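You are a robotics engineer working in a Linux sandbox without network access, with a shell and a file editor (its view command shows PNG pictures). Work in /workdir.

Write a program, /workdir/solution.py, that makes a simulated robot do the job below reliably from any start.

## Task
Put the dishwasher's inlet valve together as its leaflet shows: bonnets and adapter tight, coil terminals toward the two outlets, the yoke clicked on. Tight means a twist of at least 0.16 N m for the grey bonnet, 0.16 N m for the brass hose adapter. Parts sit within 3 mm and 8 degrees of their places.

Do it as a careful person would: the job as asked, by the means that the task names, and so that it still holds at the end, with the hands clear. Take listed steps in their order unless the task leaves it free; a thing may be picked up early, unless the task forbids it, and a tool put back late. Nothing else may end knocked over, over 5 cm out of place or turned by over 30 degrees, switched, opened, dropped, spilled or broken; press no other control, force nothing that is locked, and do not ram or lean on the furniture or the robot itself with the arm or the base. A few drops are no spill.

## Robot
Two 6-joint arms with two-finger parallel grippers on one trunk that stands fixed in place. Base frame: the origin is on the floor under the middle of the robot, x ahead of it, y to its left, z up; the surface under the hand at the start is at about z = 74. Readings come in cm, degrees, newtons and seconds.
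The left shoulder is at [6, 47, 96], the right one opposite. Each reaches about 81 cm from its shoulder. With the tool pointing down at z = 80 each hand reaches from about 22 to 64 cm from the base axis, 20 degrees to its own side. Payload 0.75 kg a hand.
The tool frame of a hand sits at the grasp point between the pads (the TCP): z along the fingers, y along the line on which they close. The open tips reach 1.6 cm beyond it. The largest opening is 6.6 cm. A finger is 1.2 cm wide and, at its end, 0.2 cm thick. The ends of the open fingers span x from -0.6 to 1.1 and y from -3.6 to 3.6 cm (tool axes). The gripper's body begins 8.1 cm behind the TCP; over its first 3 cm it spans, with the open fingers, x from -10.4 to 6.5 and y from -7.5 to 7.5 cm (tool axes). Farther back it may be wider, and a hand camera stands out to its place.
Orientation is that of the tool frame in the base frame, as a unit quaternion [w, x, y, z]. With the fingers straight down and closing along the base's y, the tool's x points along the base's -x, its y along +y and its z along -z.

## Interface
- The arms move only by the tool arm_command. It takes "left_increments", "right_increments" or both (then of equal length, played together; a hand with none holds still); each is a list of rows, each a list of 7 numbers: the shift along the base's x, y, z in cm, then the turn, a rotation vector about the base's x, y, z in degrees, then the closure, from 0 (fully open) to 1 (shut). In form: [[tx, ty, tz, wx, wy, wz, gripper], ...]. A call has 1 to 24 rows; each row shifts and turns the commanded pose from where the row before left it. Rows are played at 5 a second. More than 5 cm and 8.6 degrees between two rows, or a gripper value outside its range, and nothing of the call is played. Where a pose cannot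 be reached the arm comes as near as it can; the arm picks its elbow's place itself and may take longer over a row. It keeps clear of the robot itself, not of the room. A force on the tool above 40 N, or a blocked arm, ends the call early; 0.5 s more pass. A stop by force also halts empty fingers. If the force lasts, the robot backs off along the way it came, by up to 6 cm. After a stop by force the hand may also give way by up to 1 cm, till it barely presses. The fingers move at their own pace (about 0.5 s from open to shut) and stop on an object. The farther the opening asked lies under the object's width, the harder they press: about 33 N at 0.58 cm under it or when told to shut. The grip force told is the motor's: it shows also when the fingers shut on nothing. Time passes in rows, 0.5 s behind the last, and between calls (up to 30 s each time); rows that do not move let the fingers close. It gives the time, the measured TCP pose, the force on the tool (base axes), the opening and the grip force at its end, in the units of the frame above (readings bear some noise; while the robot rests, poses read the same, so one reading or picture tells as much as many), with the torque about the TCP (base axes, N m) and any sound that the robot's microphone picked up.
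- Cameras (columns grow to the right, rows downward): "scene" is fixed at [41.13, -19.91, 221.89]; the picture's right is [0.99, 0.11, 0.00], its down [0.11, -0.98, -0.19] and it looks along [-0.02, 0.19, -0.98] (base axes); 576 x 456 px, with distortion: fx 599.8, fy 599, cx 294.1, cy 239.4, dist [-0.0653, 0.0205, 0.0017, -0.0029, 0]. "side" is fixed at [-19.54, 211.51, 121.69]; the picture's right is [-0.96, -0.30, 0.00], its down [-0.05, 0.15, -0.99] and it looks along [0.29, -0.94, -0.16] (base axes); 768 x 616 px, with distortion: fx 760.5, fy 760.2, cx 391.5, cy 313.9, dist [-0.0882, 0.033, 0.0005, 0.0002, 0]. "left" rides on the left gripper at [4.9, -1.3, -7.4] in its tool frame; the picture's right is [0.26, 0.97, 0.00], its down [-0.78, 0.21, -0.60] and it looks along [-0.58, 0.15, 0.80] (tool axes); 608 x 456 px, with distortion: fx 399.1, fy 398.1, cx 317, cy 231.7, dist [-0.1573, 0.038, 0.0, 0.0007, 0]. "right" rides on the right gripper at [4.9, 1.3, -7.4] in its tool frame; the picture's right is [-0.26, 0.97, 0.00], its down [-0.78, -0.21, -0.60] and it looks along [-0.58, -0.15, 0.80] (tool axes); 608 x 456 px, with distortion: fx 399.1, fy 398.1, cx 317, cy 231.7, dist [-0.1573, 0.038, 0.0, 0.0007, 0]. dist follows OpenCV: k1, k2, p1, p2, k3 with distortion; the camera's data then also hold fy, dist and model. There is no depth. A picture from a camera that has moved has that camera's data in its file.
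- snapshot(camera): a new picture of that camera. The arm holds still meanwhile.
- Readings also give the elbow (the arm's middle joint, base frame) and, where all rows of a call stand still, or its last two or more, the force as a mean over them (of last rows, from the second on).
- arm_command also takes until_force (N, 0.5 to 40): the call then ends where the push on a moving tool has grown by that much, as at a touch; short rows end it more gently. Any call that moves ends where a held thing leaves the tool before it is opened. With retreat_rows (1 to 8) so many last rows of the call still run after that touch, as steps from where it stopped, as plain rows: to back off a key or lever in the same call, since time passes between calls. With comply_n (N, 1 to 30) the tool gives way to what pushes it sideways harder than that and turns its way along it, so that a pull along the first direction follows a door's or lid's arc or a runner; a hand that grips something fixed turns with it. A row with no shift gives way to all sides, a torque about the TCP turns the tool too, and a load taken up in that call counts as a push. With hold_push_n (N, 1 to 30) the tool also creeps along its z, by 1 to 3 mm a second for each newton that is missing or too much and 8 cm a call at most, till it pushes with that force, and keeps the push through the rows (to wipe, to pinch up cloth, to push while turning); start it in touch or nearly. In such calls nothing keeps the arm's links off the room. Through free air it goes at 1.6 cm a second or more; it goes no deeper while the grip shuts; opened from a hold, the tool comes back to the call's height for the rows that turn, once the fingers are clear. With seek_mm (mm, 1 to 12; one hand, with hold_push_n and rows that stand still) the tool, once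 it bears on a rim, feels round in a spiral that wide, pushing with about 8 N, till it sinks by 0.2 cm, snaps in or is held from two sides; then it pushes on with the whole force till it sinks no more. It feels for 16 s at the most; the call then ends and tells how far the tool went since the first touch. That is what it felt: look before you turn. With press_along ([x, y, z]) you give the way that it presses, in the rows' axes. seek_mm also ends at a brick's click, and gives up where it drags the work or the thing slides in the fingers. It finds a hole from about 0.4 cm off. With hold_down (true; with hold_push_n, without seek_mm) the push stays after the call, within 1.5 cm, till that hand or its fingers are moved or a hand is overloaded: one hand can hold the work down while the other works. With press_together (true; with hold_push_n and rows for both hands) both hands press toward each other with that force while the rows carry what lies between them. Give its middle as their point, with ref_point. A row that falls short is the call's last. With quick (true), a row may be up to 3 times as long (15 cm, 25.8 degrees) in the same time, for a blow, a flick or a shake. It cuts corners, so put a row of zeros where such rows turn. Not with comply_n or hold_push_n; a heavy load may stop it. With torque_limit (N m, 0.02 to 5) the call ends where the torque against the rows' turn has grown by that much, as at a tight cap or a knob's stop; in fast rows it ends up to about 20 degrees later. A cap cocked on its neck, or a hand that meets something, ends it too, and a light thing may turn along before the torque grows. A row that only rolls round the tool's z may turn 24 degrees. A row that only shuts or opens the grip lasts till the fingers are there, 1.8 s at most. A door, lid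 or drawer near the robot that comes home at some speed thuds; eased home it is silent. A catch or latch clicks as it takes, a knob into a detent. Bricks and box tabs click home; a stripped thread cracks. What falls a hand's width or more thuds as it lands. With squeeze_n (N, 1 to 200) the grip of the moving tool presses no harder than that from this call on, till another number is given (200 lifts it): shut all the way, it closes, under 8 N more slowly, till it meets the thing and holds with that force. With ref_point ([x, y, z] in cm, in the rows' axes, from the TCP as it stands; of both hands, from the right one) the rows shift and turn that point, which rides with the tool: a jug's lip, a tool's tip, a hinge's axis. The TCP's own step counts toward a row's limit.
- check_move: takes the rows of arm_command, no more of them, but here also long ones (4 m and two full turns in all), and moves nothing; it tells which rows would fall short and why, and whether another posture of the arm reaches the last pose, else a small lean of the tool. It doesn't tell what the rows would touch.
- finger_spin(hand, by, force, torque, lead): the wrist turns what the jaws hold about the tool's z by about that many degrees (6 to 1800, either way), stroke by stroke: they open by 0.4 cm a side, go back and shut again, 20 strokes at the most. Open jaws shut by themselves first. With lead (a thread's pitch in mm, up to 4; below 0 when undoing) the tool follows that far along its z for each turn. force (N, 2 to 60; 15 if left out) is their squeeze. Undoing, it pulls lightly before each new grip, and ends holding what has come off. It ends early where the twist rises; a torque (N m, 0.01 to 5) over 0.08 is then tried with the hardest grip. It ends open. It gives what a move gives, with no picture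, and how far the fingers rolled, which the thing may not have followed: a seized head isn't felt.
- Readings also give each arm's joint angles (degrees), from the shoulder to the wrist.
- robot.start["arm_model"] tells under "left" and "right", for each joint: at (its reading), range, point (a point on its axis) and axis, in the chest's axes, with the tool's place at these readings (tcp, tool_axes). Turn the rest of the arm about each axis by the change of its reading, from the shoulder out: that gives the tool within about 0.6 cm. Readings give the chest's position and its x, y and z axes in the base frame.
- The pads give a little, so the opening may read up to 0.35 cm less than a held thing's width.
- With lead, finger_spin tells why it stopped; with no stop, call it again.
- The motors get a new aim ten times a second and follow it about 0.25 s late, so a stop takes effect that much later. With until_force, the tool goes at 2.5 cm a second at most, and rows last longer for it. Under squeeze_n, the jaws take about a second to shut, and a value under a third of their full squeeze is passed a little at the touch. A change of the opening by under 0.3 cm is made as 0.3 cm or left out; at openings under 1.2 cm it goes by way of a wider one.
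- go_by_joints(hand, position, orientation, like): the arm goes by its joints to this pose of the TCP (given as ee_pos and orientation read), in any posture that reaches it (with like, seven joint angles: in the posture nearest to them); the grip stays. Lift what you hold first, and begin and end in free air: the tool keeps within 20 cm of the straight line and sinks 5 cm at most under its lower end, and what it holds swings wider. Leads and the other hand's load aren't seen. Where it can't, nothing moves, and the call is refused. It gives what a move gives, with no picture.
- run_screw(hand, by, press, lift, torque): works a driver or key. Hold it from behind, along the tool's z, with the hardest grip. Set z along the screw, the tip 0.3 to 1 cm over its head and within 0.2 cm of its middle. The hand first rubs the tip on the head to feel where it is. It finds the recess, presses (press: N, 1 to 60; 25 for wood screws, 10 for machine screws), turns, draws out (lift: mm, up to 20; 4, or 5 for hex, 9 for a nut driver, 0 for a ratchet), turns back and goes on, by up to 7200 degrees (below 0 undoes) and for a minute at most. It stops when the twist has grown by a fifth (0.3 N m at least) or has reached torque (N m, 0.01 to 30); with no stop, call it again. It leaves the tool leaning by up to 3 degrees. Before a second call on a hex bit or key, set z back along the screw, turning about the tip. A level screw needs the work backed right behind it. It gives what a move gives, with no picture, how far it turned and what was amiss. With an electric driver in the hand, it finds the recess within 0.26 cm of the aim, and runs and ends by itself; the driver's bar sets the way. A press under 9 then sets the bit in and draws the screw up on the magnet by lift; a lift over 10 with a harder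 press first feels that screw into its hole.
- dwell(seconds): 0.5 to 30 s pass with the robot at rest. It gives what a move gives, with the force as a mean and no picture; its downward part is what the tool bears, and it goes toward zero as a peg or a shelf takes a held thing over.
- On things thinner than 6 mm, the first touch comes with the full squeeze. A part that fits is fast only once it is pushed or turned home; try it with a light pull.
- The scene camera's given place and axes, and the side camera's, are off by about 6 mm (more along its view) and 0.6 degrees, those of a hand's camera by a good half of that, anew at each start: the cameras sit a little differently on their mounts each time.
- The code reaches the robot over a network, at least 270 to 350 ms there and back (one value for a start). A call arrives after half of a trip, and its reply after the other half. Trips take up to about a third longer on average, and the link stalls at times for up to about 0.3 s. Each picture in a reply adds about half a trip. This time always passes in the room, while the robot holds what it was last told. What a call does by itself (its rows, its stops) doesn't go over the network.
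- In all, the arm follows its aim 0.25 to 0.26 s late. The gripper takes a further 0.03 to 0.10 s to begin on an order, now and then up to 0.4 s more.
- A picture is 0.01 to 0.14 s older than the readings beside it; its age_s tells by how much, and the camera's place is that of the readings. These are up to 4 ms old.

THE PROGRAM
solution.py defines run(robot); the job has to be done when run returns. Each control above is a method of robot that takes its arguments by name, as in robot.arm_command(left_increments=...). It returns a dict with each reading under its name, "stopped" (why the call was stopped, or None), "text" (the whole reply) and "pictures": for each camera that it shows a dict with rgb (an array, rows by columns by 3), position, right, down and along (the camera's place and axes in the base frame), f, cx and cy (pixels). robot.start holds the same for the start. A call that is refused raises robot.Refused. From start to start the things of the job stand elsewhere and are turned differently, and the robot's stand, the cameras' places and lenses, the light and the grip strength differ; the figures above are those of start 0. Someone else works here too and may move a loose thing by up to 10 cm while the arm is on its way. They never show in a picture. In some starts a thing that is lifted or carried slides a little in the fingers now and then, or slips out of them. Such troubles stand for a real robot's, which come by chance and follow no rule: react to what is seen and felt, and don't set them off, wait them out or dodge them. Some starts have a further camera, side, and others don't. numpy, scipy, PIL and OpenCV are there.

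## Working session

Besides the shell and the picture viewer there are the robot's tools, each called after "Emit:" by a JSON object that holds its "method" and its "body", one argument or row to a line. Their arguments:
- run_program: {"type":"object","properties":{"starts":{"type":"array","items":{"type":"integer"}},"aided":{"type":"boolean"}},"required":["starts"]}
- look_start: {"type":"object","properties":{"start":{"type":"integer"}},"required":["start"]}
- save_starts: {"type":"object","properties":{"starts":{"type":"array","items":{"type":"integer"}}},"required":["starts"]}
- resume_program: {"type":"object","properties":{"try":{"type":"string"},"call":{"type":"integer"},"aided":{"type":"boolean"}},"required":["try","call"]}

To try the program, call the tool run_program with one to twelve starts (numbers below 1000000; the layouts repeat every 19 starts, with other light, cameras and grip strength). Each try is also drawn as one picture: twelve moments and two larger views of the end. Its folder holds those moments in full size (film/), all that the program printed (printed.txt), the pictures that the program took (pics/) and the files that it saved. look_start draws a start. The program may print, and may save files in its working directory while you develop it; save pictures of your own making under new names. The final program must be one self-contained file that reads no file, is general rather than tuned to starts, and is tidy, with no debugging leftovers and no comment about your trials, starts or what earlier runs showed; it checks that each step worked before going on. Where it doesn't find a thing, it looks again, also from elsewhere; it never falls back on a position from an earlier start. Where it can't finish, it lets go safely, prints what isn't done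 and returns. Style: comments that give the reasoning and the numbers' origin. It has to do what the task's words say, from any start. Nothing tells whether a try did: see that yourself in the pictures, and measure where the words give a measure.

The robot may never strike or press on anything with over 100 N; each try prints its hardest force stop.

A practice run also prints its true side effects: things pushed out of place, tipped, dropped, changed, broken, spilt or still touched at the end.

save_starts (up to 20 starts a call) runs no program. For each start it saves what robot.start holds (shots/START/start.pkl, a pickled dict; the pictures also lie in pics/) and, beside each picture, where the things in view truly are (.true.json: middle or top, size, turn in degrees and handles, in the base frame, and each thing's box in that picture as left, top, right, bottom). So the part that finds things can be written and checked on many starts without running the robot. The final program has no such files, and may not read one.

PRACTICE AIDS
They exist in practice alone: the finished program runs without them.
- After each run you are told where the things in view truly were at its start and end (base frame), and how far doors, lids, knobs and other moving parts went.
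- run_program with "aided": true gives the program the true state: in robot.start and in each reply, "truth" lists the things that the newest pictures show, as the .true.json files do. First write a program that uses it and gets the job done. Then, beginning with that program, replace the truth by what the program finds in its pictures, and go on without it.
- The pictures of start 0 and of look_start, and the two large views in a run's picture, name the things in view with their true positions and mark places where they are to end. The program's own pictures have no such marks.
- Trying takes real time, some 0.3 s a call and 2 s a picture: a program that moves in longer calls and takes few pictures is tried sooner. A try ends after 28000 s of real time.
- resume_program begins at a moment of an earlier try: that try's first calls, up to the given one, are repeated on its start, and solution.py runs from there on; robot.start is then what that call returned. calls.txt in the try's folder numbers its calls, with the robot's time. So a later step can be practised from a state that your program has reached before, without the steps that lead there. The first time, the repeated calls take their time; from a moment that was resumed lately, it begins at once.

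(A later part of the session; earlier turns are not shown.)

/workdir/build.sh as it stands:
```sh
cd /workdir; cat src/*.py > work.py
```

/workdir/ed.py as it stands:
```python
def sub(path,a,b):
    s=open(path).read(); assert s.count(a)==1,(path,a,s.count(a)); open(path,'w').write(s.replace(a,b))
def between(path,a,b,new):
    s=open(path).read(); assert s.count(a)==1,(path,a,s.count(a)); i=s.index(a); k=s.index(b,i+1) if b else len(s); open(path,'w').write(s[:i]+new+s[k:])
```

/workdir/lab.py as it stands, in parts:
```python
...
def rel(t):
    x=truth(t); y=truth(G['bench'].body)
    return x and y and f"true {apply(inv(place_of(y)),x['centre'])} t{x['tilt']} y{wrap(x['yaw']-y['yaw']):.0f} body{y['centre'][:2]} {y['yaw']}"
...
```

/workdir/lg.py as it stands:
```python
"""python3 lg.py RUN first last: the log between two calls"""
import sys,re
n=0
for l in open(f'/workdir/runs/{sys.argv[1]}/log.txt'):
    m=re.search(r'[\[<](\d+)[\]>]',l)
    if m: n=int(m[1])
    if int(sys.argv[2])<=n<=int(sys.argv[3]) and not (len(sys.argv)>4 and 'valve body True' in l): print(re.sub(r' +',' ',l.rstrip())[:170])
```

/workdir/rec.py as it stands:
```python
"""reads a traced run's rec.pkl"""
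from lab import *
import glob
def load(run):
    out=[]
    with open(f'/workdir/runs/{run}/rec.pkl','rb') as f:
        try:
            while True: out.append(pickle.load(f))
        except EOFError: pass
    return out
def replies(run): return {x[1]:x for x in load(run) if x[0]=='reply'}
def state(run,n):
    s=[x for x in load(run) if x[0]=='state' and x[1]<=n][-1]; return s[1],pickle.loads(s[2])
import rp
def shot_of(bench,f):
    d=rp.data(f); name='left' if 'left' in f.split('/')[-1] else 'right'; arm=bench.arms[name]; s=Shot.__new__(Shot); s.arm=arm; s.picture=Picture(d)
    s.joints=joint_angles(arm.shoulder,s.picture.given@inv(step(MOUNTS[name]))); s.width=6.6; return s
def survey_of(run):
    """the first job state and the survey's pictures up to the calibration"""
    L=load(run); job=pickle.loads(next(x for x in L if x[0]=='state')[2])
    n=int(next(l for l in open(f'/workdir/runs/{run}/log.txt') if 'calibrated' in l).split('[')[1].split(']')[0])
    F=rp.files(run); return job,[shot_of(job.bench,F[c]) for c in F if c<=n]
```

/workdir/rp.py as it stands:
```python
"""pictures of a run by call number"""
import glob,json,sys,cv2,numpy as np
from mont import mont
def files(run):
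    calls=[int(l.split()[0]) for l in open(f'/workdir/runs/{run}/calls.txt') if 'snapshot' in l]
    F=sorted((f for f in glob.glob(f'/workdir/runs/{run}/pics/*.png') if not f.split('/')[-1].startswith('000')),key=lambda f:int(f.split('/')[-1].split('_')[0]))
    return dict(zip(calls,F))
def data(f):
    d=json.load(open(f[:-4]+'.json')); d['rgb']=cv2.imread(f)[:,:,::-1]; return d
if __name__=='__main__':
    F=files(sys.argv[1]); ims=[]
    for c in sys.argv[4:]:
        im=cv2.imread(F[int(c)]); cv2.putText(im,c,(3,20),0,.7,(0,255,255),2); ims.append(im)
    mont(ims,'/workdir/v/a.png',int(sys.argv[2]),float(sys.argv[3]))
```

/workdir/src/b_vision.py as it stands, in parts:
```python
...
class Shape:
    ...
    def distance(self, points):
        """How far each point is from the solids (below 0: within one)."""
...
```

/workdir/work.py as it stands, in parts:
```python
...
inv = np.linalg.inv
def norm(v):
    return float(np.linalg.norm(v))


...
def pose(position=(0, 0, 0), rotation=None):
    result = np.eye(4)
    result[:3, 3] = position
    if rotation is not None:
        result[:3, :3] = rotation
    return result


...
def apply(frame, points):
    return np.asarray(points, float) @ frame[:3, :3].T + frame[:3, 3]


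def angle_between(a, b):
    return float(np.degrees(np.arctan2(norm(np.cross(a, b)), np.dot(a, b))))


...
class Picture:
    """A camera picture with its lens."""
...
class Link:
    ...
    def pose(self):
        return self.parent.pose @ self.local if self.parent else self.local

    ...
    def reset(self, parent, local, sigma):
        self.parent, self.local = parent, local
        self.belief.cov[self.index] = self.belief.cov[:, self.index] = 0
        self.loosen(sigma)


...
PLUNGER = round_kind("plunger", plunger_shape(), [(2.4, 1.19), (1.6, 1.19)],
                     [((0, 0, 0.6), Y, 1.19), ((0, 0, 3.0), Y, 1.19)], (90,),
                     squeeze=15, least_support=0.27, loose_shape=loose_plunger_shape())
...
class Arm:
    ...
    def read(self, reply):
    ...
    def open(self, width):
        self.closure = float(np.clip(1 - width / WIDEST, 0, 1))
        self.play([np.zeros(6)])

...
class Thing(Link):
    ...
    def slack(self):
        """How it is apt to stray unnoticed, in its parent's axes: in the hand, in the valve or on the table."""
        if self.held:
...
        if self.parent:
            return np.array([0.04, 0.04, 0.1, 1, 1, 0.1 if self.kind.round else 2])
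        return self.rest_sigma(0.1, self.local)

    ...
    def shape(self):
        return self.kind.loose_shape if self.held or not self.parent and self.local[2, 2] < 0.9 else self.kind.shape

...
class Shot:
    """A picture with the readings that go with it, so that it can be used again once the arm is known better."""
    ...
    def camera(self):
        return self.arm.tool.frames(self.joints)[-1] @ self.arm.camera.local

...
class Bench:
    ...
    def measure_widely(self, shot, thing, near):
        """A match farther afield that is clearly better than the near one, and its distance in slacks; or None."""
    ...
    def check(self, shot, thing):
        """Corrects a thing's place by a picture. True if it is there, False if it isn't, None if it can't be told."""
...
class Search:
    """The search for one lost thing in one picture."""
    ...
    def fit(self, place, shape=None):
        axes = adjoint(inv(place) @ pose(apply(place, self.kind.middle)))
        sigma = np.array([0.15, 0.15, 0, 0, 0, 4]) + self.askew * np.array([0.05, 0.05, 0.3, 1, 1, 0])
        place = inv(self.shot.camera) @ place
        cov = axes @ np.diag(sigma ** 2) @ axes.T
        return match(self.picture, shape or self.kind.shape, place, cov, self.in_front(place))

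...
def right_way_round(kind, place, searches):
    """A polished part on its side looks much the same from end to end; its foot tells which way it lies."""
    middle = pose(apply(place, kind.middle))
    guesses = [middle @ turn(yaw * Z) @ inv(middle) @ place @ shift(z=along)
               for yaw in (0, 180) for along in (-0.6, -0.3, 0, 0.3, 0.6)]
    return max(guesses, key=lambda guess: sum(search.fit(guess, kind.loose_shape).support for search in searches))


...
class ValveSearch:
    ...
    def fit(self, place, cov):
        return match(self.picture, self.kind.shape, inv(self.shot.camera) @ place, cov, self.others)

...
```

```bash
cd /workdir; python3 - <<'E'
from ed import *
sub('src/g_bench.py','''            return np.array([0.08, 0.01, 0.1, 0.5, 1.5, 0.5] if self.kind.polished else [0.06, 0.01, 0.1, 0.5, 2.5, 0.5])
''','''            # The pictures of a polished part tell its tilt poorly, and it is too slim to swing much.
            sideways, swung = (0.08, 1.5) if self.kind.polished else (0.06, 2.5)
            return np.array([sideways, 0.01, 0.1, 0.5, swung, 0.5])
''')
E
sh build.sh; awk 'length>120' work.py
cat > pz.py <<'E'
"""the real check on recorded in-hand sequences, and the direction of lying plungers"""
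from rec import *
import re, multiprocessing as mp
D=[d for d in pickle.load(open('pih.pkl','rb')) if d['calls']]
start=next(x for x in load('052_start60') if x[0]=='start')[2]
class Fake:
    def __init__(s): s.start=start
def one(d):
    cv2.setNumThreads(1); b=Bench(Fake()); arm=b.arms['left']; t=b.things[-1]; b.gap=lambda *a:1; b.belief.cov[:]=0
    arm.camera.local=d['cam']; t.reset(arm.tool,d['local'].copy(),(.1,0,0,0,0,0)); b.belief.cov[t.index,t.index]+=d['cov']; t.lost=False; arm.held=t; out=[]
    for f in d['files']:
        s=Shot.__new__(Shot); s.arm=arm; s.picture=Picture(rp.data(f)); s.joints=arm.joints; s.width=d['width']
        J=[]; mw=b.measure_widely
        b.measure_widely=lambda *a:(J.append(Bench.measure_widely(b,*a)),J[-1])[1]
        r=b.check(s,t); rel=inv(d['local'])@t.local
        out.append(((apply(rel,PLUNGER.middle)-PLUNGER.middle)[2]*10,rel[0,3]*10,angle_between(t.local[:3,2],d['local'][:3,2]),J[0][1] if J and J[0] else 0,r is False))
    return np.cumsum([e[0][2] for e in d['errs']])-np.array([e[1][2] for e in d['errs']]),np.array(out,float)
def lying(row):
    cv2.setNumThreads(1); run,n,st,i,_,files=row
    job=pickle.loads(st); b=job.bench; t=b.things[i]; shots=[shot_of(b,f) for f in files[-3:]]; t.lost=True; t.known=True
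    wrong=run=='044_start32' or run=='052_start67' or (run=='052_start44' and n==1021)
    panel=[Search(b,s,t) for s in shots]; pl=right_way_round(PLUNGER,t.pose,panel)
    return run,n,'RIGHT' if (pl[:3,2]@t.pose[:3,2]<0)==wrong else 'wrong',norm(apply(pl,PLUNGER.middle)-t.middle),[round(s.fit(pl,PLUNGER.loose_shape).support,2) for s in panel]
if __name__=='__main__':
    with mp.Pool(2) as p:
        for r in p.map(lying,pickle.load(open('pu.pkl','rb'))): print(*r)
        R=p.map(one,D)
    calm=[(t,a) for t,a in R if np.abs(t).max()<2.5]; q=[50,90,97,100]
    print(len(calm),'z err',np.percentile([np.abs(a[:,0]-t).max() for t,a in calm],q),'tilt',np.percentile([a[:,2].max() for t,a in calm],q),'jumps',sum(a[:,3].any() for t,a in calm),'misses',sum(a[:,4].any() for t,a in calm))
    for d,(t,a) in zip(D,R):
        if np.abs(t).max()>=2.5 or a[:,3:].any() or np.abs(a[:,0]-t).max()>2.5: print(d['run'],d['calls'],'true',t.round(0),[e[3] for e in d['errs']],'est',a[:,0].round(0),a[:,2].round(0),'J',a[:,3].astype(int),'M' if a[:,4].any() else '')
E
time python3 pz.py
```

```text
044_start32 613 RIGHT 0.5999999999999969 [np.float64(0.35), np.float64(0.29), np.float64(0.33)]
044_start32 644 wrong 0.6 [np.float64(0.49), np.float64(0.29), np.float64(0.32)]
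044_start32 664 wrong 0.5999999999999998 [np.float64(0.53), np.float64(0.5), np.float64(0.54)]
044_start32 688 RIGHT 0.5999999999999986 [np.float64(0.38), np.float64(0.44), np.float64(0.36)]
044_start36 589 RIGHT 0.30000000000000127 [np.float64(0.6), np.float64(0.6), np.float64(0.57)]
044_start36 717 RIGHT 0.29999999999999916 [np.float64(0.62), np.float64(0.67), np.float64(0.46)]
044_start42 515 RIGHT 0.3000000000000018 [np.float64(0.45), np.float64(0.59), np.float64(0.65)]
044_start43 963 RIGHT 0.0 [np.float64(0.43), np.float64(0.63), np.float64(0.59)]
052_start44 1021 RIGHT 0.29999999999999694 [np.float64(0.68), np.float64(0.59), np.float64(0.61)]
052_start65 774 RIGHT 0.3000000000000019 [np.float64(0.47), np.float64(0.47), np.float64(0.59)]
052_start67 415 RIGHT 0.3000000000000011 [np.float64(0.4), np.float64(0.36), np.float64(0.62)]
052_start67 434 RIGHT 0.3000000000000025 [np.float64(0.48), np.float64(0.39), np.float64(0.34)]
052_start67 455 RIGHT 0.5999999999999962 [np.float64(0.54), np.float64(0.39), np.float64(0.36)]
052_start67 475 RIGHT 0.0 [np.float64(0.31), np.float64(0.28), np.float64(0.36)]
129 z err [0.76 1.73 2.89 7.15] tilt [ 0.89  2.96  4.67 11.67] jumps 5 misses 1
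043_start23 [126, 128, 132] true [-2. -2. -3.] [0, 0, 1] est [-0. -0. -0.] [1. 1. 0.] J [0 0 0] 
043_start25 [508, 511, 517, 521] true [-0.  0.  0.  0.] [1, 2, 1, 1] est [1. 3. 3. 3.] [1. 2. 2. 2.] J [0 0 0 0] 
043_start31 [457, 459, 465, 468, 473, 476] true [1. 1. 1. 2. 2. 1.] [0, 7, 12, 1, 1, 1] est [ 1. -1. -1. -1. -1.  0.] [ 8. 12.  0.  0.  2.  0.] J [0 0 3 0 0 3] 
044_start32 [555, 557, 563, 567] true [10. 11. 11. 11.] [1, 12, 12, 12] est [2. 3. 3. 4.] [5. 5. 5. 6.] J [0 0 0 0] 
044_start32 [745, 747, 753, 757] true [3. 3. 3. 3.] [2, 1, 0, 0] est [1. 1. 1. 1.] [1. 0. 0. 1.] J [0 0 0 0] 
044_start36 [551, 554, 560, 566, 572] true [-0.  2.  2.  3.  3.] [1, 5, 1, 1, 0] est [0. 1. 1. 1. 1.] [1. 1. 1. 1. 1.] J [0 0 0 0 0] 
044_start36 [624, 627, 633, 639, 645, 649, 652, 658, 664, 670, 672, 675, 680] true [1. 0. 1. 0. 0. 1. 1. 1. 1. 1. 2. 1. 1.] [90, 3, 3, 2, 2, 2, 5, 1, 0, 5, 7, 7, 8] est [-1. -1. -1. -1. -1. -1. -1. -2. -2. -2. -2. -2. -2.] [2. 3. 2. 2. 2. 3. 1. 6. 7. 7. 8. 8. 8.] J [0 0 0 0 0 0 0 0 0 0 0 0 0] 
044_start42 [135, 137, 141] true [-11. -11.  -6.] [1, 5, 15] est [-12. -12. -13.] [0. 0. 2.] J [3 0 0] 
044_start42 [589, 593, 597, 602, 607, 613, 616, 618] true [-0.  2.  1.  1.  1.  1.  2.  1.] [90, 3, 2, 2, 2, 3, 2, 2] est [-0. -5. -5. -5. -5. -5. -5. -5.] [6. 1. 2. 2. 2. 2. 2. 2.] J [0 3 0 0 0 0 0 0] 
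044_start43 [933, 935, 941] true [-15. -15. -10.] [0, 2, 26] est [  1. -13. -13.] [6. 1. 1.] J [0 3 0] M
050_start44 [419, 422, 428, 431, 434] true [-0. -1. -1. -1. -1.] [4, 1, 2, 2, 2] est [0. 1. 1. 1. 1.] [2. 2. 4. 4. 4.] J [0 0 0 0 0] 
050_start56 [486, 488, 493, 499, 505, 511] true [-0.  1. -0.  1.  0.  0.] [0, 0, 0, 0, 0, 0] est [0. 0. 0. 0. 0. 0.] [1. 0. 0. 0. 4. 0.] J [0 0 0 0 0 3] 
050_start63 [428, 430, 433, 436, 442, 448, 453, 459, 465, 468] true [ 1.  1.  0.  1. -1. -1. -1.  0.  4.  4.] [0, 0, 10, 14, 6, 12, 13, 19, 41, 40] est [ 2.  2.  2.  1.  0. -1. -1. -1.  1.  3.] [ 0.  0.  0.  1.  1.  0.  0.  5.  8. 10.] J [0 0 0 0 0 0 0 0 0 0] 
052_start44 [1045, 1049, 1052] true [ 0. -1. -1.] [98, 104, 111] est [5. 2. 2.] [2. 3. 3.] J [0 3 0] 
052_start44 [1084, 1087, 1090] true [ 0. -3. -2.] [90, 175, 176] est [-2. -1. -1.] [3. 6. 6.] J [0 0 0] 
052_start60 [457, 459, 462] true [-7. -7. -7.] [0, 0, 2] est [-0.  0. -4.] [3. 2. 3.] J [0 0 3] 
052_start65 [790, 793, 797] true [6. 6. 7.] [90, 90, 91] est [1. 1. 1.] [0. 1. 1.] J [0 0 0] 
052_start66 [134, 136, 142, 148, 152, 155, 158, 161] true [5. 5. 5. 5. 5. 5. 5. 4.] [0, 0, 1, 1, 1, 1, 1, 1] est [0. 0. 0. 0. 0. 0. 0. 0.] [0. 0. 0. 0. 0. 0. 1. 1.] J [0 0 0 0 0 0 0 0] 
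052_start67 [376, 378, 384, 387] true [ -9. -11. -10.  -9.] [0, 23, 29, 43] est [-11. -10. -11. -12.] [ 1.  1.  1. 19.] J [3 0 0 3] 
052_start68 [755, 758, 761, 764, 768, 772, 775, 778, 781] true [2. 2. 2. 2. 2. 2. 2. 3. 2.] [1, 1, 2, 2, 2, 2, 2, 2, 1] est [0. 0. 0. 0. 0. 0. 0. 0. 2.] [1. 1. 1. 2. 2. 2. 2. 2. 2.] J [0 0 0 0 0 0 0 0 0] 
052_start69 [548, 550, 554, 560] true [1. 0. 0. 2.] [1, 2, 4, 0] est [1. 1. 1. 1.] [0. 0. 0. 0.] J [0 0 0 0] M
052_start69 [715, 717] true [-2. -3.] [3, 19] est [-6. -3.] [18. 22.] J [3 0] 
052_start70 [452, 454, 457] true [-1. -1. -1.] [1, 1, 1] est [-0.  0.  1.] [1. 1. 1.] J [3 0 0] 
real	0m46.197s
user	1m23.671s
sys	0m0.482s
```

```bash
cd /workdir; python3 -m pyflakes work.py 2>&1 | head; grep -n '!!' runs/052_start63/log.txt; python3 lg.py 052_start63 385 530 x | cut -c1-200 | head -90
```

```text
python3.13: No module named pyflakes
219:!! [397] Setback: the valve body isn't where it should be.
228:!! [419] Setback: the left hand met something as it took aim.
285:!! [498] Setback: the fingers didn't get down to the plunger.
291:!! [507] Setback: the fingers didn't get down to the plunger.
297:!! [518] Setback: the fingers didn't get down to the plunger.
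470:!! [747] Setback: the bonnet slipped out of the fingers.
648:!! [975] The valve is put together.
 [385] diaphragm True s0.69v0.32 d [-0. 0.1 0.3] err[2.2 2.1 0.2] tilt 2/0
 [390] aimed [-0.6 0.2 -1.9]
 [391] diaphragm None s0.69v0.17 d [0. 0. 0.] err[ 2.6 1.7 -0.1] tilt 1/1
 [396] aimed [-3.3 1.2 -4.9]
 [397] valve body False s0.12v0.45 s0.15v0.41 d [0. 0. 0.] err[ 12.6 -10.4 -0.8] tilt 1/0
!! [397] Setback: the valve body isn't where it should be.
 [397] to relocate valve body [38.67 -8.14 76.57]
 [397] VALVE search valve body False 0.63 true [0. 1.35 2.5 ] t0 y0 body[37.4, -7.1] 81.0
 [410] relocated valve body lost=False [37.72 -6.88 76.65] err[2.1 2.2 0. ] tilt 0/0
 [411] diaphragm True s0.61v0.99 s0.61v0.99 s0.61v0.99 d [ 0.3 0.4 -0.6] err[2.2 2.4 0.3] tilt 56/55
 [411] to insert
 [414] diaphragm True s0.61v0.99 s0.60v0.99 s0.61v0.99 d [-0.1 0. 0.1] err[ 2.5 1.9 -0.3] tilt 0/1
!! [419] Setback: the left hand met something as it took aim.
 [421] diaphragm True s0.60v0.99 s0.60v0.99 s0.60v0.99 d [ 0. -0. 0.] err[ 2.6 1.9 -0.4] tilt 1/2
 [421] to set down
 [423] diaphragm True s0.65v0.99 d [-0. 0. 0.1] err[2.6 2.1 0.3] tilt 20/19
 [426] aimed [ 0.4 -0.7 -0.1]
 [427] diaphragm True s0.64v0.99 d [-0. 0. 0.1] err[ 2.2 2. -0.4] tilt 20/19
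 [428] down 0.8 [-0.8 0.1 1.2] F [-3.7 6.3 5.2] true [ 0.15 -5.83 1.1 ] t19 y-153 body[37.6, -7.2] 80.0
 [433] diaphragm True s0.93v1.00 d [-1.3 0.7 -0. ] err[ 2. 2.8 -0. ] tilt 0/0
 [433] set down [41.23 -6.24 83.26]
 [433] to grip diaphragm right at [44.8 -7.92 74.87] tilt 0 pitch 0
 [438] diaphragm True s0.95v1.00 d [ 0.3 0.1 -0. ] err[ 2.2 2.8 -0. ] tilt 0/0
 [442] aimed [-0.6 -0.1 -0.6]
 [443] diaphragm True s0.92v1.00 d [-0.1 -0.1 -0. ] err[ 2.2 2.8 -0.1] tilt 0/0
 [444] bear 0.33 F [0.8 1.9 2.4]
 [445] down 1.6 [-0.9 -0.2 -1.3] F [-3.4 -3.5 1.3]
 [446] shut 1.85
 [446] gripped diaphragm right tilt 1 pitch 0 w 1.85/1.89 at [44.84 -7.84 76.23] q [ 45. 55. 59. -2. 68. -19.]
 [448] diaphragm True s0.87v0.91 d [-0.8 -0.7 -0.1] err[ 2.2 3.3 -0.8] tilt 1/0
 [448] to insert
 [450] diaphragm True s0.88v0.91 d [ 0. -0. -0.1] err[ 2.7 2.5 -0.6] tilt 0/1
 [452] aimed [-0.2 -0.3 -0. ]
 [453] diaphragm True s0.86v0.91 d [ 0. -0. -0.] err[ 2.3 2.3 -0.6] tilt 0/1
 [454] bear 0.52 F [1.3 1.2 2.4]
 [455] down 1.1 [ 0.4 0.2 -0.6] F [3.6 2.8 5.2] true [-3.01 0.01 3.7 ] t1 y-176 body[37.6, -7.2] 80.0
 [456] diaphragm True s0.78v0.91 d [-0. -0. 0.] err[ 2.8 2.9 -0.7] tilt 0/1
 [456] inserted [-2.95 -0.05 2.84] true [-3.01 0.01 3.7 ] t1 y-176 body[37.6, -7.2] 80.0
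 [459] diaphragm True s0.82v0.99 d [-0. 0.4 0.4] err[2.3 2.5 0.4] tilt 0/0
== [459] t=1370 done diaphragm [-2.97 0. 2.84] true [-2.91 0.02 3.6 ] t0 y-176 body[37.8, -7.6] 80.0
 [459] to grip diaphragm left at [59.23 18.02 74.88] tilt 15 pitch 15
 [463] diaphragm True s0.92v1.00 d [-0. 0.1 -0. ] err[ 2.2 3.3 -0. ] tilt 0/0
 [466] aimed [-0.7 -0.3 0.8]
 [467] diaphragm True s0.88v1.00 d [ 0. 0. -0.] err[ 2.2 3.3 -0. ] tilt 0/0
 [468] down 1.6 [-0.8 0.1 -1.3] F [-2.4 2.2 2.2]
 [469] shut 1.83
 [469] gripped diaphragm left tilt 15 pitch 15 w 1.83/1.89 at [59.02 18.09 76.55] q [-29. 55. 60. -2. 50. 2.]
 [471] diaphragm True s0.79v0.88 d [ 1.2 -0.2 0.2] err[2.4 3. 0.4] tilt 1/1
 [471] to insert
 [473] diaphragm True s0.75v0.87 d [ 0.1 -0.1 -0.1] err[ 3. 2.6 -0.1] tilt 0/1
 [478] aimed [-0.2 0.4 -1.4]
 [479] diaphragm True s0.73v0.87 d [ 0. -0. -0.] err[ 2.9 2.4 -0.6] tilt 0/0
 [480] bear 0.30 F [ 0.6 -1.2 2.9]
 [481] down 1.1 [ 0.1 0.3 -2.2] F [ 0.2 -1.1 2.1] true [2.97 0.05 3.6 ] t0 y-48 body[37.8, -7.6] 80.0
 [482] diaphragm True s0.76v0.76 d [ 0.1 -0. 0. ] err[ 3.3 2.7 -1. ] tilt 0/0
 [482] inserted [ 2.95 -0.06 2.69] true [2.97 0.05 3.6 ] t0 y-48 body[37.8, -7.6] 80.0
 [485] diaphragm True s0.85v0.90 d [ 0.1 -0.1 -0.2] err[ 2.9 3.1 -0. ] tilt 1/0
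== [485] t=1445 done diaphragm [ 3. -0.02 2.79] true [2.97 0.05 3.6 ] t0 y-48 body[37.8, -7.6] 80.0
 [485] to grip plunger right at [44.05 13.05 76. ] tilt 45 pitch 45
 [491] plunger True s0.47v1.00 s0.48v1.00 d [0. 0.1 0. ] err[2.5 2.6 0. ] tilt 0/0
 [496] aimed [-0.1 1.7 2.7]
 [497] plunger True s0.50v1.00 s0.51v1.00 d [-0. -0.1 0. ] err[2.5 2.5 0. ] tilt 0/0
 [498] down 2.8 [ 2.3 5. 16.1] F [-5.8 -6.2 13.1]
!! [498] Setback: the fingers didn't get down to the plunger.
 [499] to grip plunger right at [44.05 13.05 76. ] tilt 45 pitch 45
 [502] plunger True s0.50v1.00 s0.61v1.00 d [-0. 0. 0.] err[2.5 2.5 0. ] tilt 0/0
 [505] aimed [-0.8 -0.4 -0.9]
 [506] plunger True s0.51v1.00 s0.51v1.00 d [ 0. -0. -0.] err[2.5 2.5 0. ] tilt 0/0
 [507] down 2.8 [ 1.5 3.7 13.7] F [-3.8 -4.6 9.4]
!! [507] Setback: the fingers didn't get down to the plunger.
 [508] to grip plunger right at [44.05 13.05 76. ] tilt 45 pitch 45
 [511] plunger True s0.56v1.00 s0.52v1.00 d [ 0. -0. 0.] err[2.5 2.4 0. ] tilt 0/0
 [516] aimed [-0.2 0.5 0.4]
 [517] plunger True s0.59v1.00 s0.55v1.00 d [-0. -0. -0.] err[2.5 2.4 0. ] tilt 0/0
 [518] down 2.8 [ 2.1 4.3 15.4] F [-5.7 -6.3 12.5]
!! [518] Setback: the fingers didn't get down to the plunger.
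 [519] to grip plunger left at [44.05 13.04 76. ] tilt 0 pitch 0
 [524] plunger True s0.51v1.00 s0.54v1.00 d [-0.3 0.3 -0.1] err[ 2.2 2.7 -0.1] tilt 0/0
 [526] aimed [-0.2 -0.4 -0.1]
 [527] plunger True s0.53v1.00 s0.59v1.00 d [-0.1 0. -0.1] err[ 2.1 2.7 -0.2] tilt 0/0
 [528] down 2.8 [-0.2 -0.1 -1.2] F [ 0.3 -0.9 2.1]
 [529] shut 1.09
 [529] gripped plunger left tilt 0 pitch 0 w 1.09/1.19 at [44.19 13.01 77.26] q [-42. 45. 76. -0. 58. -19.]
```

```bash
cd /workdir; rm -f v/a.png; python3 rp.py 052_start63 2 0.8 391 397 497 506; python3 lg.py 052_start63 360 386 x | cut -c1-200; sed -n 1,140p src/i_plan.py
```

```text
 [362] aimed [-0.8 0.4 -1.1]
 [363] valve body None s0.10v0.45 s0.27v0.34 d [0. 0. 0.] err[10. -7.8 -0.3] tilt 0/0
 [363] diaphragm None s0.09v0.34 s0.00v0.00 s0.05v0.30 d [0. 0. 0.] err[2.5 2.4 0.3] tilt 0/1
 [364] down 1.1 [ 0.6 -1.3 5.8] F [-3.4 8.4 6.4] true [-4.02 -0.89 4.2 ] t1 y-154 body[40.1, -10.6] 88.0
 [365] diaphragm None s0.00v0.00 d [0. 0. 0.] err[1.9 2.6 0.5] tilt 0/1
 [367] diaphragm True s0.61v1.00 s0.61v1.00 s0.61v1.00 d [-0.1 0.1 0.2] err[2.4 2.6 0.9] tilt 1/1
 [372] aimed [ 1. -3. 4.4]
 [373] diaphragm True s0.68v0.46 d [ 0. -0. -0.1] err[1.8 1.7 0.5] tilt 1/2
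 [378] aimed [-0.4 2.8 -5.2]
 [379] diaphragm None s0.57v0.17 d [0. 0. 0.] err[ 2. 2.1 -0. ] tilt 0/0
 [384] aimed [ 0.3 2.1 -3.1]
 [385] diaphragm True s0.69v0.32 d [-0. 0.1 0.3] err[2.2 2.1 0.2] tilt 2/0


# ----------------------------------------------------------------------------
# Choosing grasps and places to set things down. Costs count about as degrees
# of the hand's tilt do; what can't be done costs infinitely much.
# ----------------------------------------------------------------------------
GAP = 1.2  # the open fingers are this much wider than the part
PLUMB_REACH = (31.0, 55.0)  # from a shoulder, with the fingers straight down and the elbow well bent
FOOTPRINT = np.array([(-6.2, -4.8), (6.2, 7.4)])  # of the body with its outlets
VIEW = np.array([-0.58, 0, 0.8])  # of the hand cameras, in the tool's axes
COMPASS = np.array([turn(angle * Z) for angle in range(0, 360, 15)])
HAND_CORNERS = np.array([(x, y, high[2]) for low, high in HAND_BOXES for x in (low[0], high[0])
                         for y in (low[1], high[1])])


class Grasps:
    """All the ways to take one kind of part, as tool poses in the part's frame (but for its like turns)."""

    def __init__(self, kind):
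        rows = []
        for number, (point, axis, width) in enumerate([*kind.grips, *kind.pinches]):
            closing, pinch = np.eye(4) if axis is None else pose(rotation=swing(Y, axis)), number >= len(kind.grips)
            flips = (0, 180) if pinch or len(kind.spins) == 1 else (0,)
            hand = np.r_[hand_points(width + 0.3), hand_points(width + GAP)]
            for depth, pitch, flip in itertools.product((0.6, 0.35, 0.1), range(-180, 180, 15), flips):
                # What is to be screwed is held on the roll axis; the rest in the middle of the fingertips.
                across = 0.05 if kind.screws and pitch == 0 else 0.33
                tool = pose(point) @ closing @ turn(pitch * Y) @ DOWN @ turn(flip * Z) @ shift(-across, 0, depth - TIP)
                if kind.shape.distance(apply(tool, hand)).min() > 0.03:
                    fits = number == 0 and abs(pitch) <= kind.slant and tip_height(tool, width) > kind.sunk
                    rows.append((tool, width, fits, pinch, 40 * (0.6 - depth) + 4 * number + 100 * pinch))
        self.tools, self.widths, self.fits, self.pinches, self.costs = map(np.array, zip(*rows))


grasps_of = functools.lru_cache(maxsize=None)(Grasps)


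def tip_height(tools, widths):
    """The z of the opened fingers' lowest corner."""
    up = tools[..., 2, :]
    return (up[..., 3] + TIP * up[..., 2] + np.minimum(-0.12 * up[..., 0], 0.86 * up[..., 0])
            - np.abs(up[..., 1]) * ((widths + GAP) / 2 + 0.23))


def hand_path(tool, width):
    """Points all over a hand as it comes straight down to a pose."""
    points = apply(tool, hand_points(round(float(width), 1)))
    return np.concatenate([points + height * Z for height in (0, 0.8, 1.8, 3)])


def pose_cost(arm, tools, widths, rise=6.0):
    """How awkward each of a stack of tool poses is; infinite where the arm or the table rules it out."""
    joints = arm.tool.joints_for(tools)
    room = np.minimum(joint_room(joints), joint_room(arm.tool.joints_for(shift(z=rise) @ tools)))
    up, tips = tools[..., 2, :], tip_height(tools, widths)
    body = up[..., 3] + (up[..., :3] @ HAND_CORNERS.T).min(-1)
    tilt = np.degrees(np.arccos(np.clip(-up[..., 2], -1, 1)))
    # The pads turn a part that they don't meet squarely, so the closing axis should be level.
    # A camera that looks nearly level can't tell how far off things are.
    cost = (tilt + 150 * np.abs(up[..., 1]) + 100 * (0.6 + up[..., :3] @ VIEW).clip(min=0)
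            + 150 / (room.clip(min=0) + 2) + 0.04 * np.abs(joints[..., 5]) + 0.1 * np.abs(joints[..., 3]))
    return np.where((room > 1.5) & (tips > TABLE + 0.1) & (body > TABLE + 0.6) & (tilt < 60), cost, np.inf)


def beside_body(places, points):
    """How far each point is from the body's footprint, for each of a stack of its poses."""
    local = (points[:, :2] - places[..., None, :2, 3]) @ places[..., :2, :2]
    return np.linalg.norm(local - local.clip(*FOOTPRINT), axis=-1)


def revisits(part, places):
    """How often a part has already lain much as in each of a stack of poses, to no avail."""
    axes = [2] if part.kind.round else [0, 2]
    return sum((np.linalg.norm(places[..., :2, 3] - haunt[:2, 3], axis=-1) < 4)
               & (np.sum(places[..., :3, axes] * haunt[:3, axes], -2).min(-1) > 0.75) for haunt in part.haunts)


def first(option):
    return option[0]


class Planner:
    def __init__(self, bench):
        self.bench, self.body = bench, bench.body
        self.reserved = np.zeros((0, 4, 4))  # poses of the body's footprint that are to be kept free
        self.overlooked = []  # things that are taken to be out of the way
        self.setbacks = 0     # since the last step that was done
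        self.random = np.random.default_rng(0)
        # The table is convex, so it is there wherever things stood around.
        self.table = ConvexHull(np.vstack([apply(thing.pose, thing.kind.points)[:, :2] for thing in bench.present]))

    def on_table(self, points):
        """How far within the known table each point lies."""
        return -(points[..., :2] @ self.table.equations[:, :2].T + self.table.equations[:, 2]).max(-1)

    def screw_room(self, arm, places):
        """For a pose of the body, or a stack, how far its three threads are within where a hand can screw."""
        axes = (places @ np.transpose([(*at, 0, 1) for at in (INLET, *SEATS)])).swapaxes(-1, -2)[..., :3]
        reach = np.linalg.norm((axes - arm.shoulder)[..., :2], axis=-1)
        # The camera mount swings 11.5 cm wide of the axis, 15.5 cm over the table.
        aloft = self.bench.frontier(axes.reshape(-1, 3) + (11.5, 0, 15.5)).reshape(reach.shape) - 1
        return np.min([reach - PLUMB_REACH[0], PLUMB_REACH[1] - reach, aloft], axis=(0, -1))

    @property
    def worker(self):
        """The arm that does the screwing."""
        return max(self.bench.arms.values(), key=lambda arm: self.screw_room(arm, self.body.pose))

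    @property
    def body_is_handy(self):
        return self.screw_room(self.worker, self.body.pose) > 0

    def shuffled(self, costs):
        """What has failed again and again is better tried another way."""
        return costs + self.random.uniform(0, 15 * max(self.setbacks - 1, 0), costs.shape)

    def hand_fits(self, tool, width, part, margin):
        """Whether the open hand can come straight down to a pose without touching anything but the part."""
        return self.bench.gap(hand_path(tool, width), [part, *self.overlooked]) > margin

    def pick_options(self, arm, part, cornered=False):
        """The least cost of each grasp, and a function that gives one's cheapest clear turn: (cost, tool in part).

        A `cornered` part may also be pinched, and the fingers may brush past what is beside it.
        """
        grasps = grasps_of(part.kind)
        tools = part.kind.spins[:, None] @ grasps.tools
        costs = self.shuffled(pose_cost(arm, part.pose @ tools, grasps.widths) + grasps.costs)
        costs[:, grasps.pinches & (not cornered)] = np.inf

        @functools.lru_cache(maxsize=None)
        def best(index):
            width = grasps.widths[index] + GAP
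            for margin, extra in ((0.8, 0), (0.2, 25), (-0.05, 200))[:2 + cornered]:
                for spin, in cheapest(costs[:, index]):
                    tool = part.pose @ tools[spin, index]
                    raised = apply(inv(part.pose) @ shift(z=1.5) @ tool, hand_points(round(float(width), 1)))
                    if part.shape.distance(raised).min() > 0.2 and self.hand_fits(tool, width, part, margin):
                        return costs[spin, index] + extra, tools[spin, index]
            return np.inf, None
```

View /workdir/v/a.png

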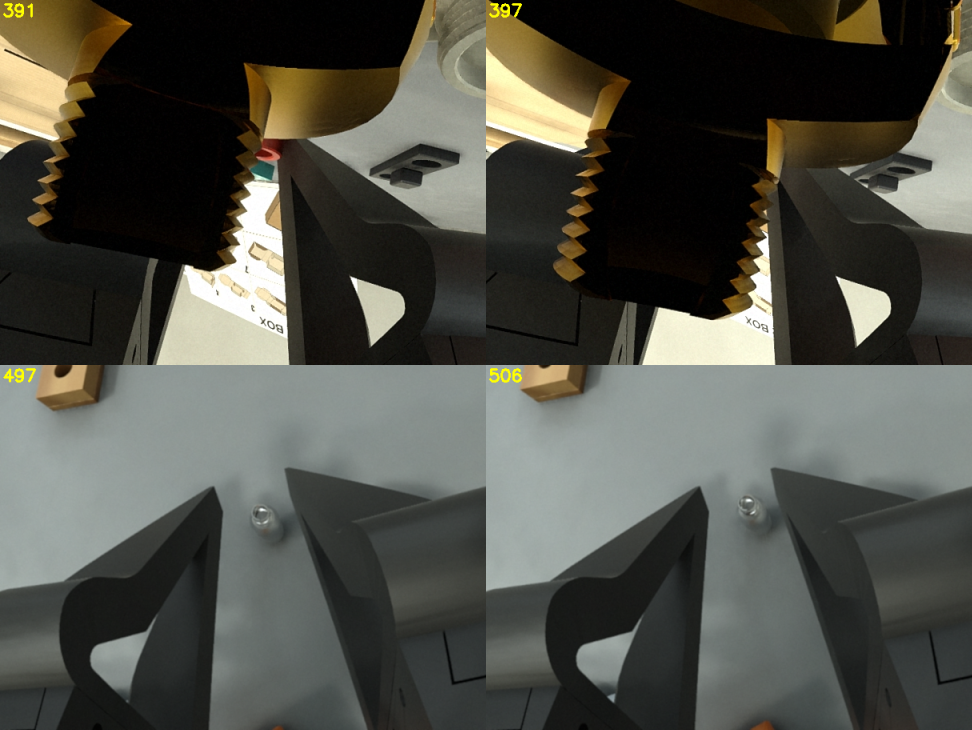

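```bash
cd /workdir; python3 lg.py 052_start63 335 362 x | cut -c1-170; cat > t.py <<'E'
from rec import *
run='052_start63'; RP=replies(run)
for n,calls,name in ((485,(498,),'right'),(499,(507,),'right'),(345,(358,362,364,372,378,390,396),'left')):
    k,job=state(run,n); b=job.bench; arm=b.arms[name]
    for c in calls:
        arm.read(RP[c][4]); T=arm.pose; P=apply(T,HAND_POINTS); print(c,'state',k,'tcp',T[:3,3],'z',T[:3,2],'x',T[:3,0],'F',arm.force,'Tq',arm.torque,'lowest',P[:,2].min(),'elbow',RP[c][4][name+'_elbow'])
        for t in b.present:
            d=t.shape.distance(apply(inv(t.pose),P))
            if d.min()<3 and not t.held:
                q=apply(inv(T),apply(t.pose,t.kind.points)); dd=np.linalg.norm(q-HAND_POINTS[d.argmin()],axis=1)
                print('   ',t.kind.name,'%.2f'%d.min(),'hand pt',HAND_POINTS[d.argmin()],'thing pt in tool',q[dd.argmin()],t.middle)
    print([(x['name'],x['centre']) for c in range(calls[0]-12,calls[0]) if c in RP for x in RP[c][4].get('truth') or []][:8])
E
python3 t.py
```

```text
 [335] diaphragm True s0.83v0.72 d [0.1 0. 0. ] err[2.2 2.9 0.1] tilt 0/0
 [337] aimed [ 0.8 -0. 0.3]
 [338] diaphragm True s0.70v1.00 d [ 0. 0. -0.] err[2.2 2.9 0.1] tilt 0/0
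 [339] down 2.0 [-0.2 0.8 0.1] F [-5.7 3.2 2.9]
 [340] shut 1.83
 [340] gripped diaphragm left tilt 45 pitch 45 w 1.83/1.89 at [57.33 32.35 76.47] q [ -30. 46. 91. 66. 45. -118.]
 [342] diaphragm True s0.61v0.98 s0.61v0.98 s0.61v0.98 d [ 1.4 -0.1 0.6] err[ 2.7 2.8 -0. ] tilt 1/0
 [342] to insert
 [345] diaphragm True s0.62v0.99 d [-0. 0. 0.1] err[2. 1.8 0.9] tilt 0/1
 [350] aimed [ 0.6 -1.2 1.4]
 [351] diaphragm True s0.67v0.37 d [-0. -0. -0.] err[2.4 2.7 0.3] tilt 0/1
 [356] aimed [-2.2 -1.4 -1.1]
 [357] valve body None s0.11v0.37 s0.19v0.25 d [0. 0. 0.] err[10. -7.8 -0.3] tilt 0/0
 [357] diaphragm None s0.00v0.25 s0.00v0.00 s0.00v0.00 d [0. 0. 0.] err[2. 2.8 0.3] tilt 0/1
 [362] aimed [-0.8 0.4 -1.1]
498 state 485 tcp [44.13 12.37 78.83] z [ 0.11  0.72 -0.69] x [0.08 0.68 0.73] F [-5.8 -6.2 13.1] Tq [-1.76  0.47 -0.01] lowest 77.69276187303859 elbow [24.39, -23.79, 103.49]
    valve body 1.21 hand pt [-10.8  -2.1  -9.9] thing pt in tool [-11.82  -2.1  -10.54] [38.06 -7.31 76.66]
    orange coil 1.62 hand pt [-10.8  -2.1  -9.9] thing pt in tool [-11.37  -1.7   -8.4 ] [40.52  1.29 75.49]
    adapter 2.75 hand pt [-10.8  -3.5 -15. ] thing pt in tool [-12.26  -5.82 -15.09] [34.07 -6.64 79.95]
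    diaphragm 1.41 hand pt [-10.8   -3.5  -12.45] thing pt in tool [-11.89  -2.71 -12.05] [39.89 -4.59 77.67]
[('inlet valve body', [37.8, -7.6, 76.5]), ('red diaphragm', [39.6, -4.9, 77.6]), ('steel plunger', [55.0, 37.6, 76.0]), ('blue coil', [29.4, -12.9, 75.5]), ('red diaphragm', [38.6, -10.7, 77.6]), ('steel plunger', [43.8, 12.8, 76.0]), ('orange coil', [40.3, 1.1, 75.5]), ('green flow restrictor', [33.8, -6.9, 77.2])]
507 state 499 tcp [44.02 12.25 78.58] z [ 0.09  0.71 -0.7 ] x [0.09 0.69 0.72] F [-3.8 -4.6  9.4] Tq [-1.24  0.31  0.02] lowest 77.73684235206787 elbow [24.5, -23.8, 103.3]
    valve body 1.06 hand pt [-10.8  -2.1  -9.9] thing pt in tool [-11.74  -2.12 -10.39] [38.06 -7.31 76.65]
    orange coil 1.70 hand pt [-10.8  -2.1  -9.9] thing pt in tool [-11.25  -1.68  -8.26] [40.52  1.29 75.49]
    adapter 2.82 hand pt [-10.8  -3.5 -15. ] thing pt in tool [-12.39  -5.82 -15.01] [34.06 -6.64 79.95]
    diaphragm 1.39 hand pt [-10.8   -3.5  -11.18] thing pt in tool [-11.67  -2.57 -11.72] [39.89 -4.59 77.67]
[('inlet valve body', [37.8, -7.6, 76.5]), ('red diaphragm', [39.6, -4.9, 77.6]), ('steel plunger', [55.0, 37.6, 76.0]), ('blue coil', [29.4, -12.9, 75.5]), ('red diaphragm', [38.6, -10.7, 77.6]), ('steel plunger', [43.8, 12.8, 76.0]), ('orange coil', [40.3, 1.1, 75.5]), ('green flow restrictor', [33.8, -6.9, 77.2])]
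358 state 341 tcp [ 42.04 -13.49  80.28] z [ 0.52 -0.5  -0.69] x [-0.5   0.48 -0.72] F [-1.   4.7  2.7] Tq [0.09 0.04 0.06] lowest 79.95225630225436 elbow [19.0, 21.12, 105.71]
    adapter 1.71 hand pt [ 3.   -1.45 -6.7 ] thing pt in tool [ 2.73 -1.98 -5.1 ] [ 37.03 -11.66  79.94]
    strainer 2.81 hand pt [ 4.3  -1.45 -6.7 ] thing pt in tool [ 4.34 -1.98 -3.95] [ 37.02 -11.67  78.96]
362 state 341 tcp [ 41.75 -13.69  80.17] z [ 0.52 -0.5  -0.69] x [-0.5   0.48 -0.72] F [-2.2  5.1  3.3] Tq [0.13 0.03 0.01] lowest 79.83015321270008 elbow [18.89, 21.0, 105.61]
    adapter 1.65 hand pt [ 3.   -1.45 -6.7 ] thing pt in tool [ 2.59 -1.65 -5.12] [ 37.03 -11.66  79.94]
    strainer 2.74 hand pt [ 4.3  -1.45 -6.7 ] thing pt in tool [ 4.21 -1.64 -3.98] [ 37.02 -11.67  78.96]
364 state 341 tcp [ 41.88 -13.85  79.8 ] z [ 0.52 -0.5  -0.69] x [-0.5   0.47 -0.73] F [-3.4  8.4  6.4] Tq [0.17 0.03 0.05] lowest 79.39316700690206 elbow [18.91, 20.8, 105.12]
    valve body 2.80 hand pt [ 4.3  -1.45 -6.7 ] thing pt in tool [ 4.9  -1.53 -3.98] [ 41.08 -11.56  76.64]
    adapter 1.31 hand pt [ 3.   -1.45 -6.7 ] thing pt in tool [ 2.43 -1.63 -5.55] [ 37.03 -11.66  79.94]
    strainer 2.32 hand pt [ 4.3  -1.45 -6.7 ] thing pt in tool [ 4.05 -1.62 -4.41] [ 37.02 -11.67  78.96]
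372 state 341 tcp [ 41.21 -13.22  80.69] z [ 0.49 -0.54 -0.68] x [-0.47  0.49 -0.73] F [-3.9  8.3 11.4] Tq [ 0.28  0.44 -0.08] lowest 80.1472544250197 elbow [18.91, 21.61, 107.2]
    adapter 2.63 hand pt [ 3.   -1.45 -6.7 ] thing pt in tool [ 2.33 -1.91 -4.2 ] [ 37.03 -11.66  79.94]
378 state 341 tcp [ 41.14 -12.79  79.7 ] z [ 0.49 -0.53 -0.69] x [-0.47  0.51 -0.72] F [-2.   5.8  7.5] Tq [0.14 0.03 0.06] lowest 79.33455858317913 elbow [19.01, 21.6, 107.0]
    adapter 2.47 hand pt [ 3.  -2.9 -6.7] thing pt in tool [ 2.98 -2.54 -4.27] [ 37.03 -11.66  79.94]
390 state 341 tcp [ 39.94 -11.56  79.96] z [ 0.46 -0.58 -0.67] x [-0.45  0.51 -0.74] F [-1.5  6.   3.1] Tq [ 0.08 -0.03  0.05] lowest 79.32952626719774 elbow [18.7, 22.49, 109.11]
396 state 341 tcp [ 39.01 -10.52  79.69] z [ 0.46 -0.58 -0.67] x [-0.44  0.51 -0.74] F [-2.2  4.9  4.9] Tq [0.11 0.02 0.06] lowest 79.05345566095981 elbow [18.4, 22.89, 110.2]
[('inlet valve body', [40.8, -11.8, 76.5]), ('red diaphragm', [59.0, 17.7, 74.8]), ('steel plunger', [55.0, 37.6, 76.0]), ('blue coil', [30.5, -12.8, 75.5]), ('red diaphragm', [42.2, -14.8, 79.1]), ('steel plunger', [43.8, 12.8, 76.0]), ('orange coil', [40.3, 1.1, 75.5]), ('green flow restrictor', [36.7, -11.9, 77.2])]
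```

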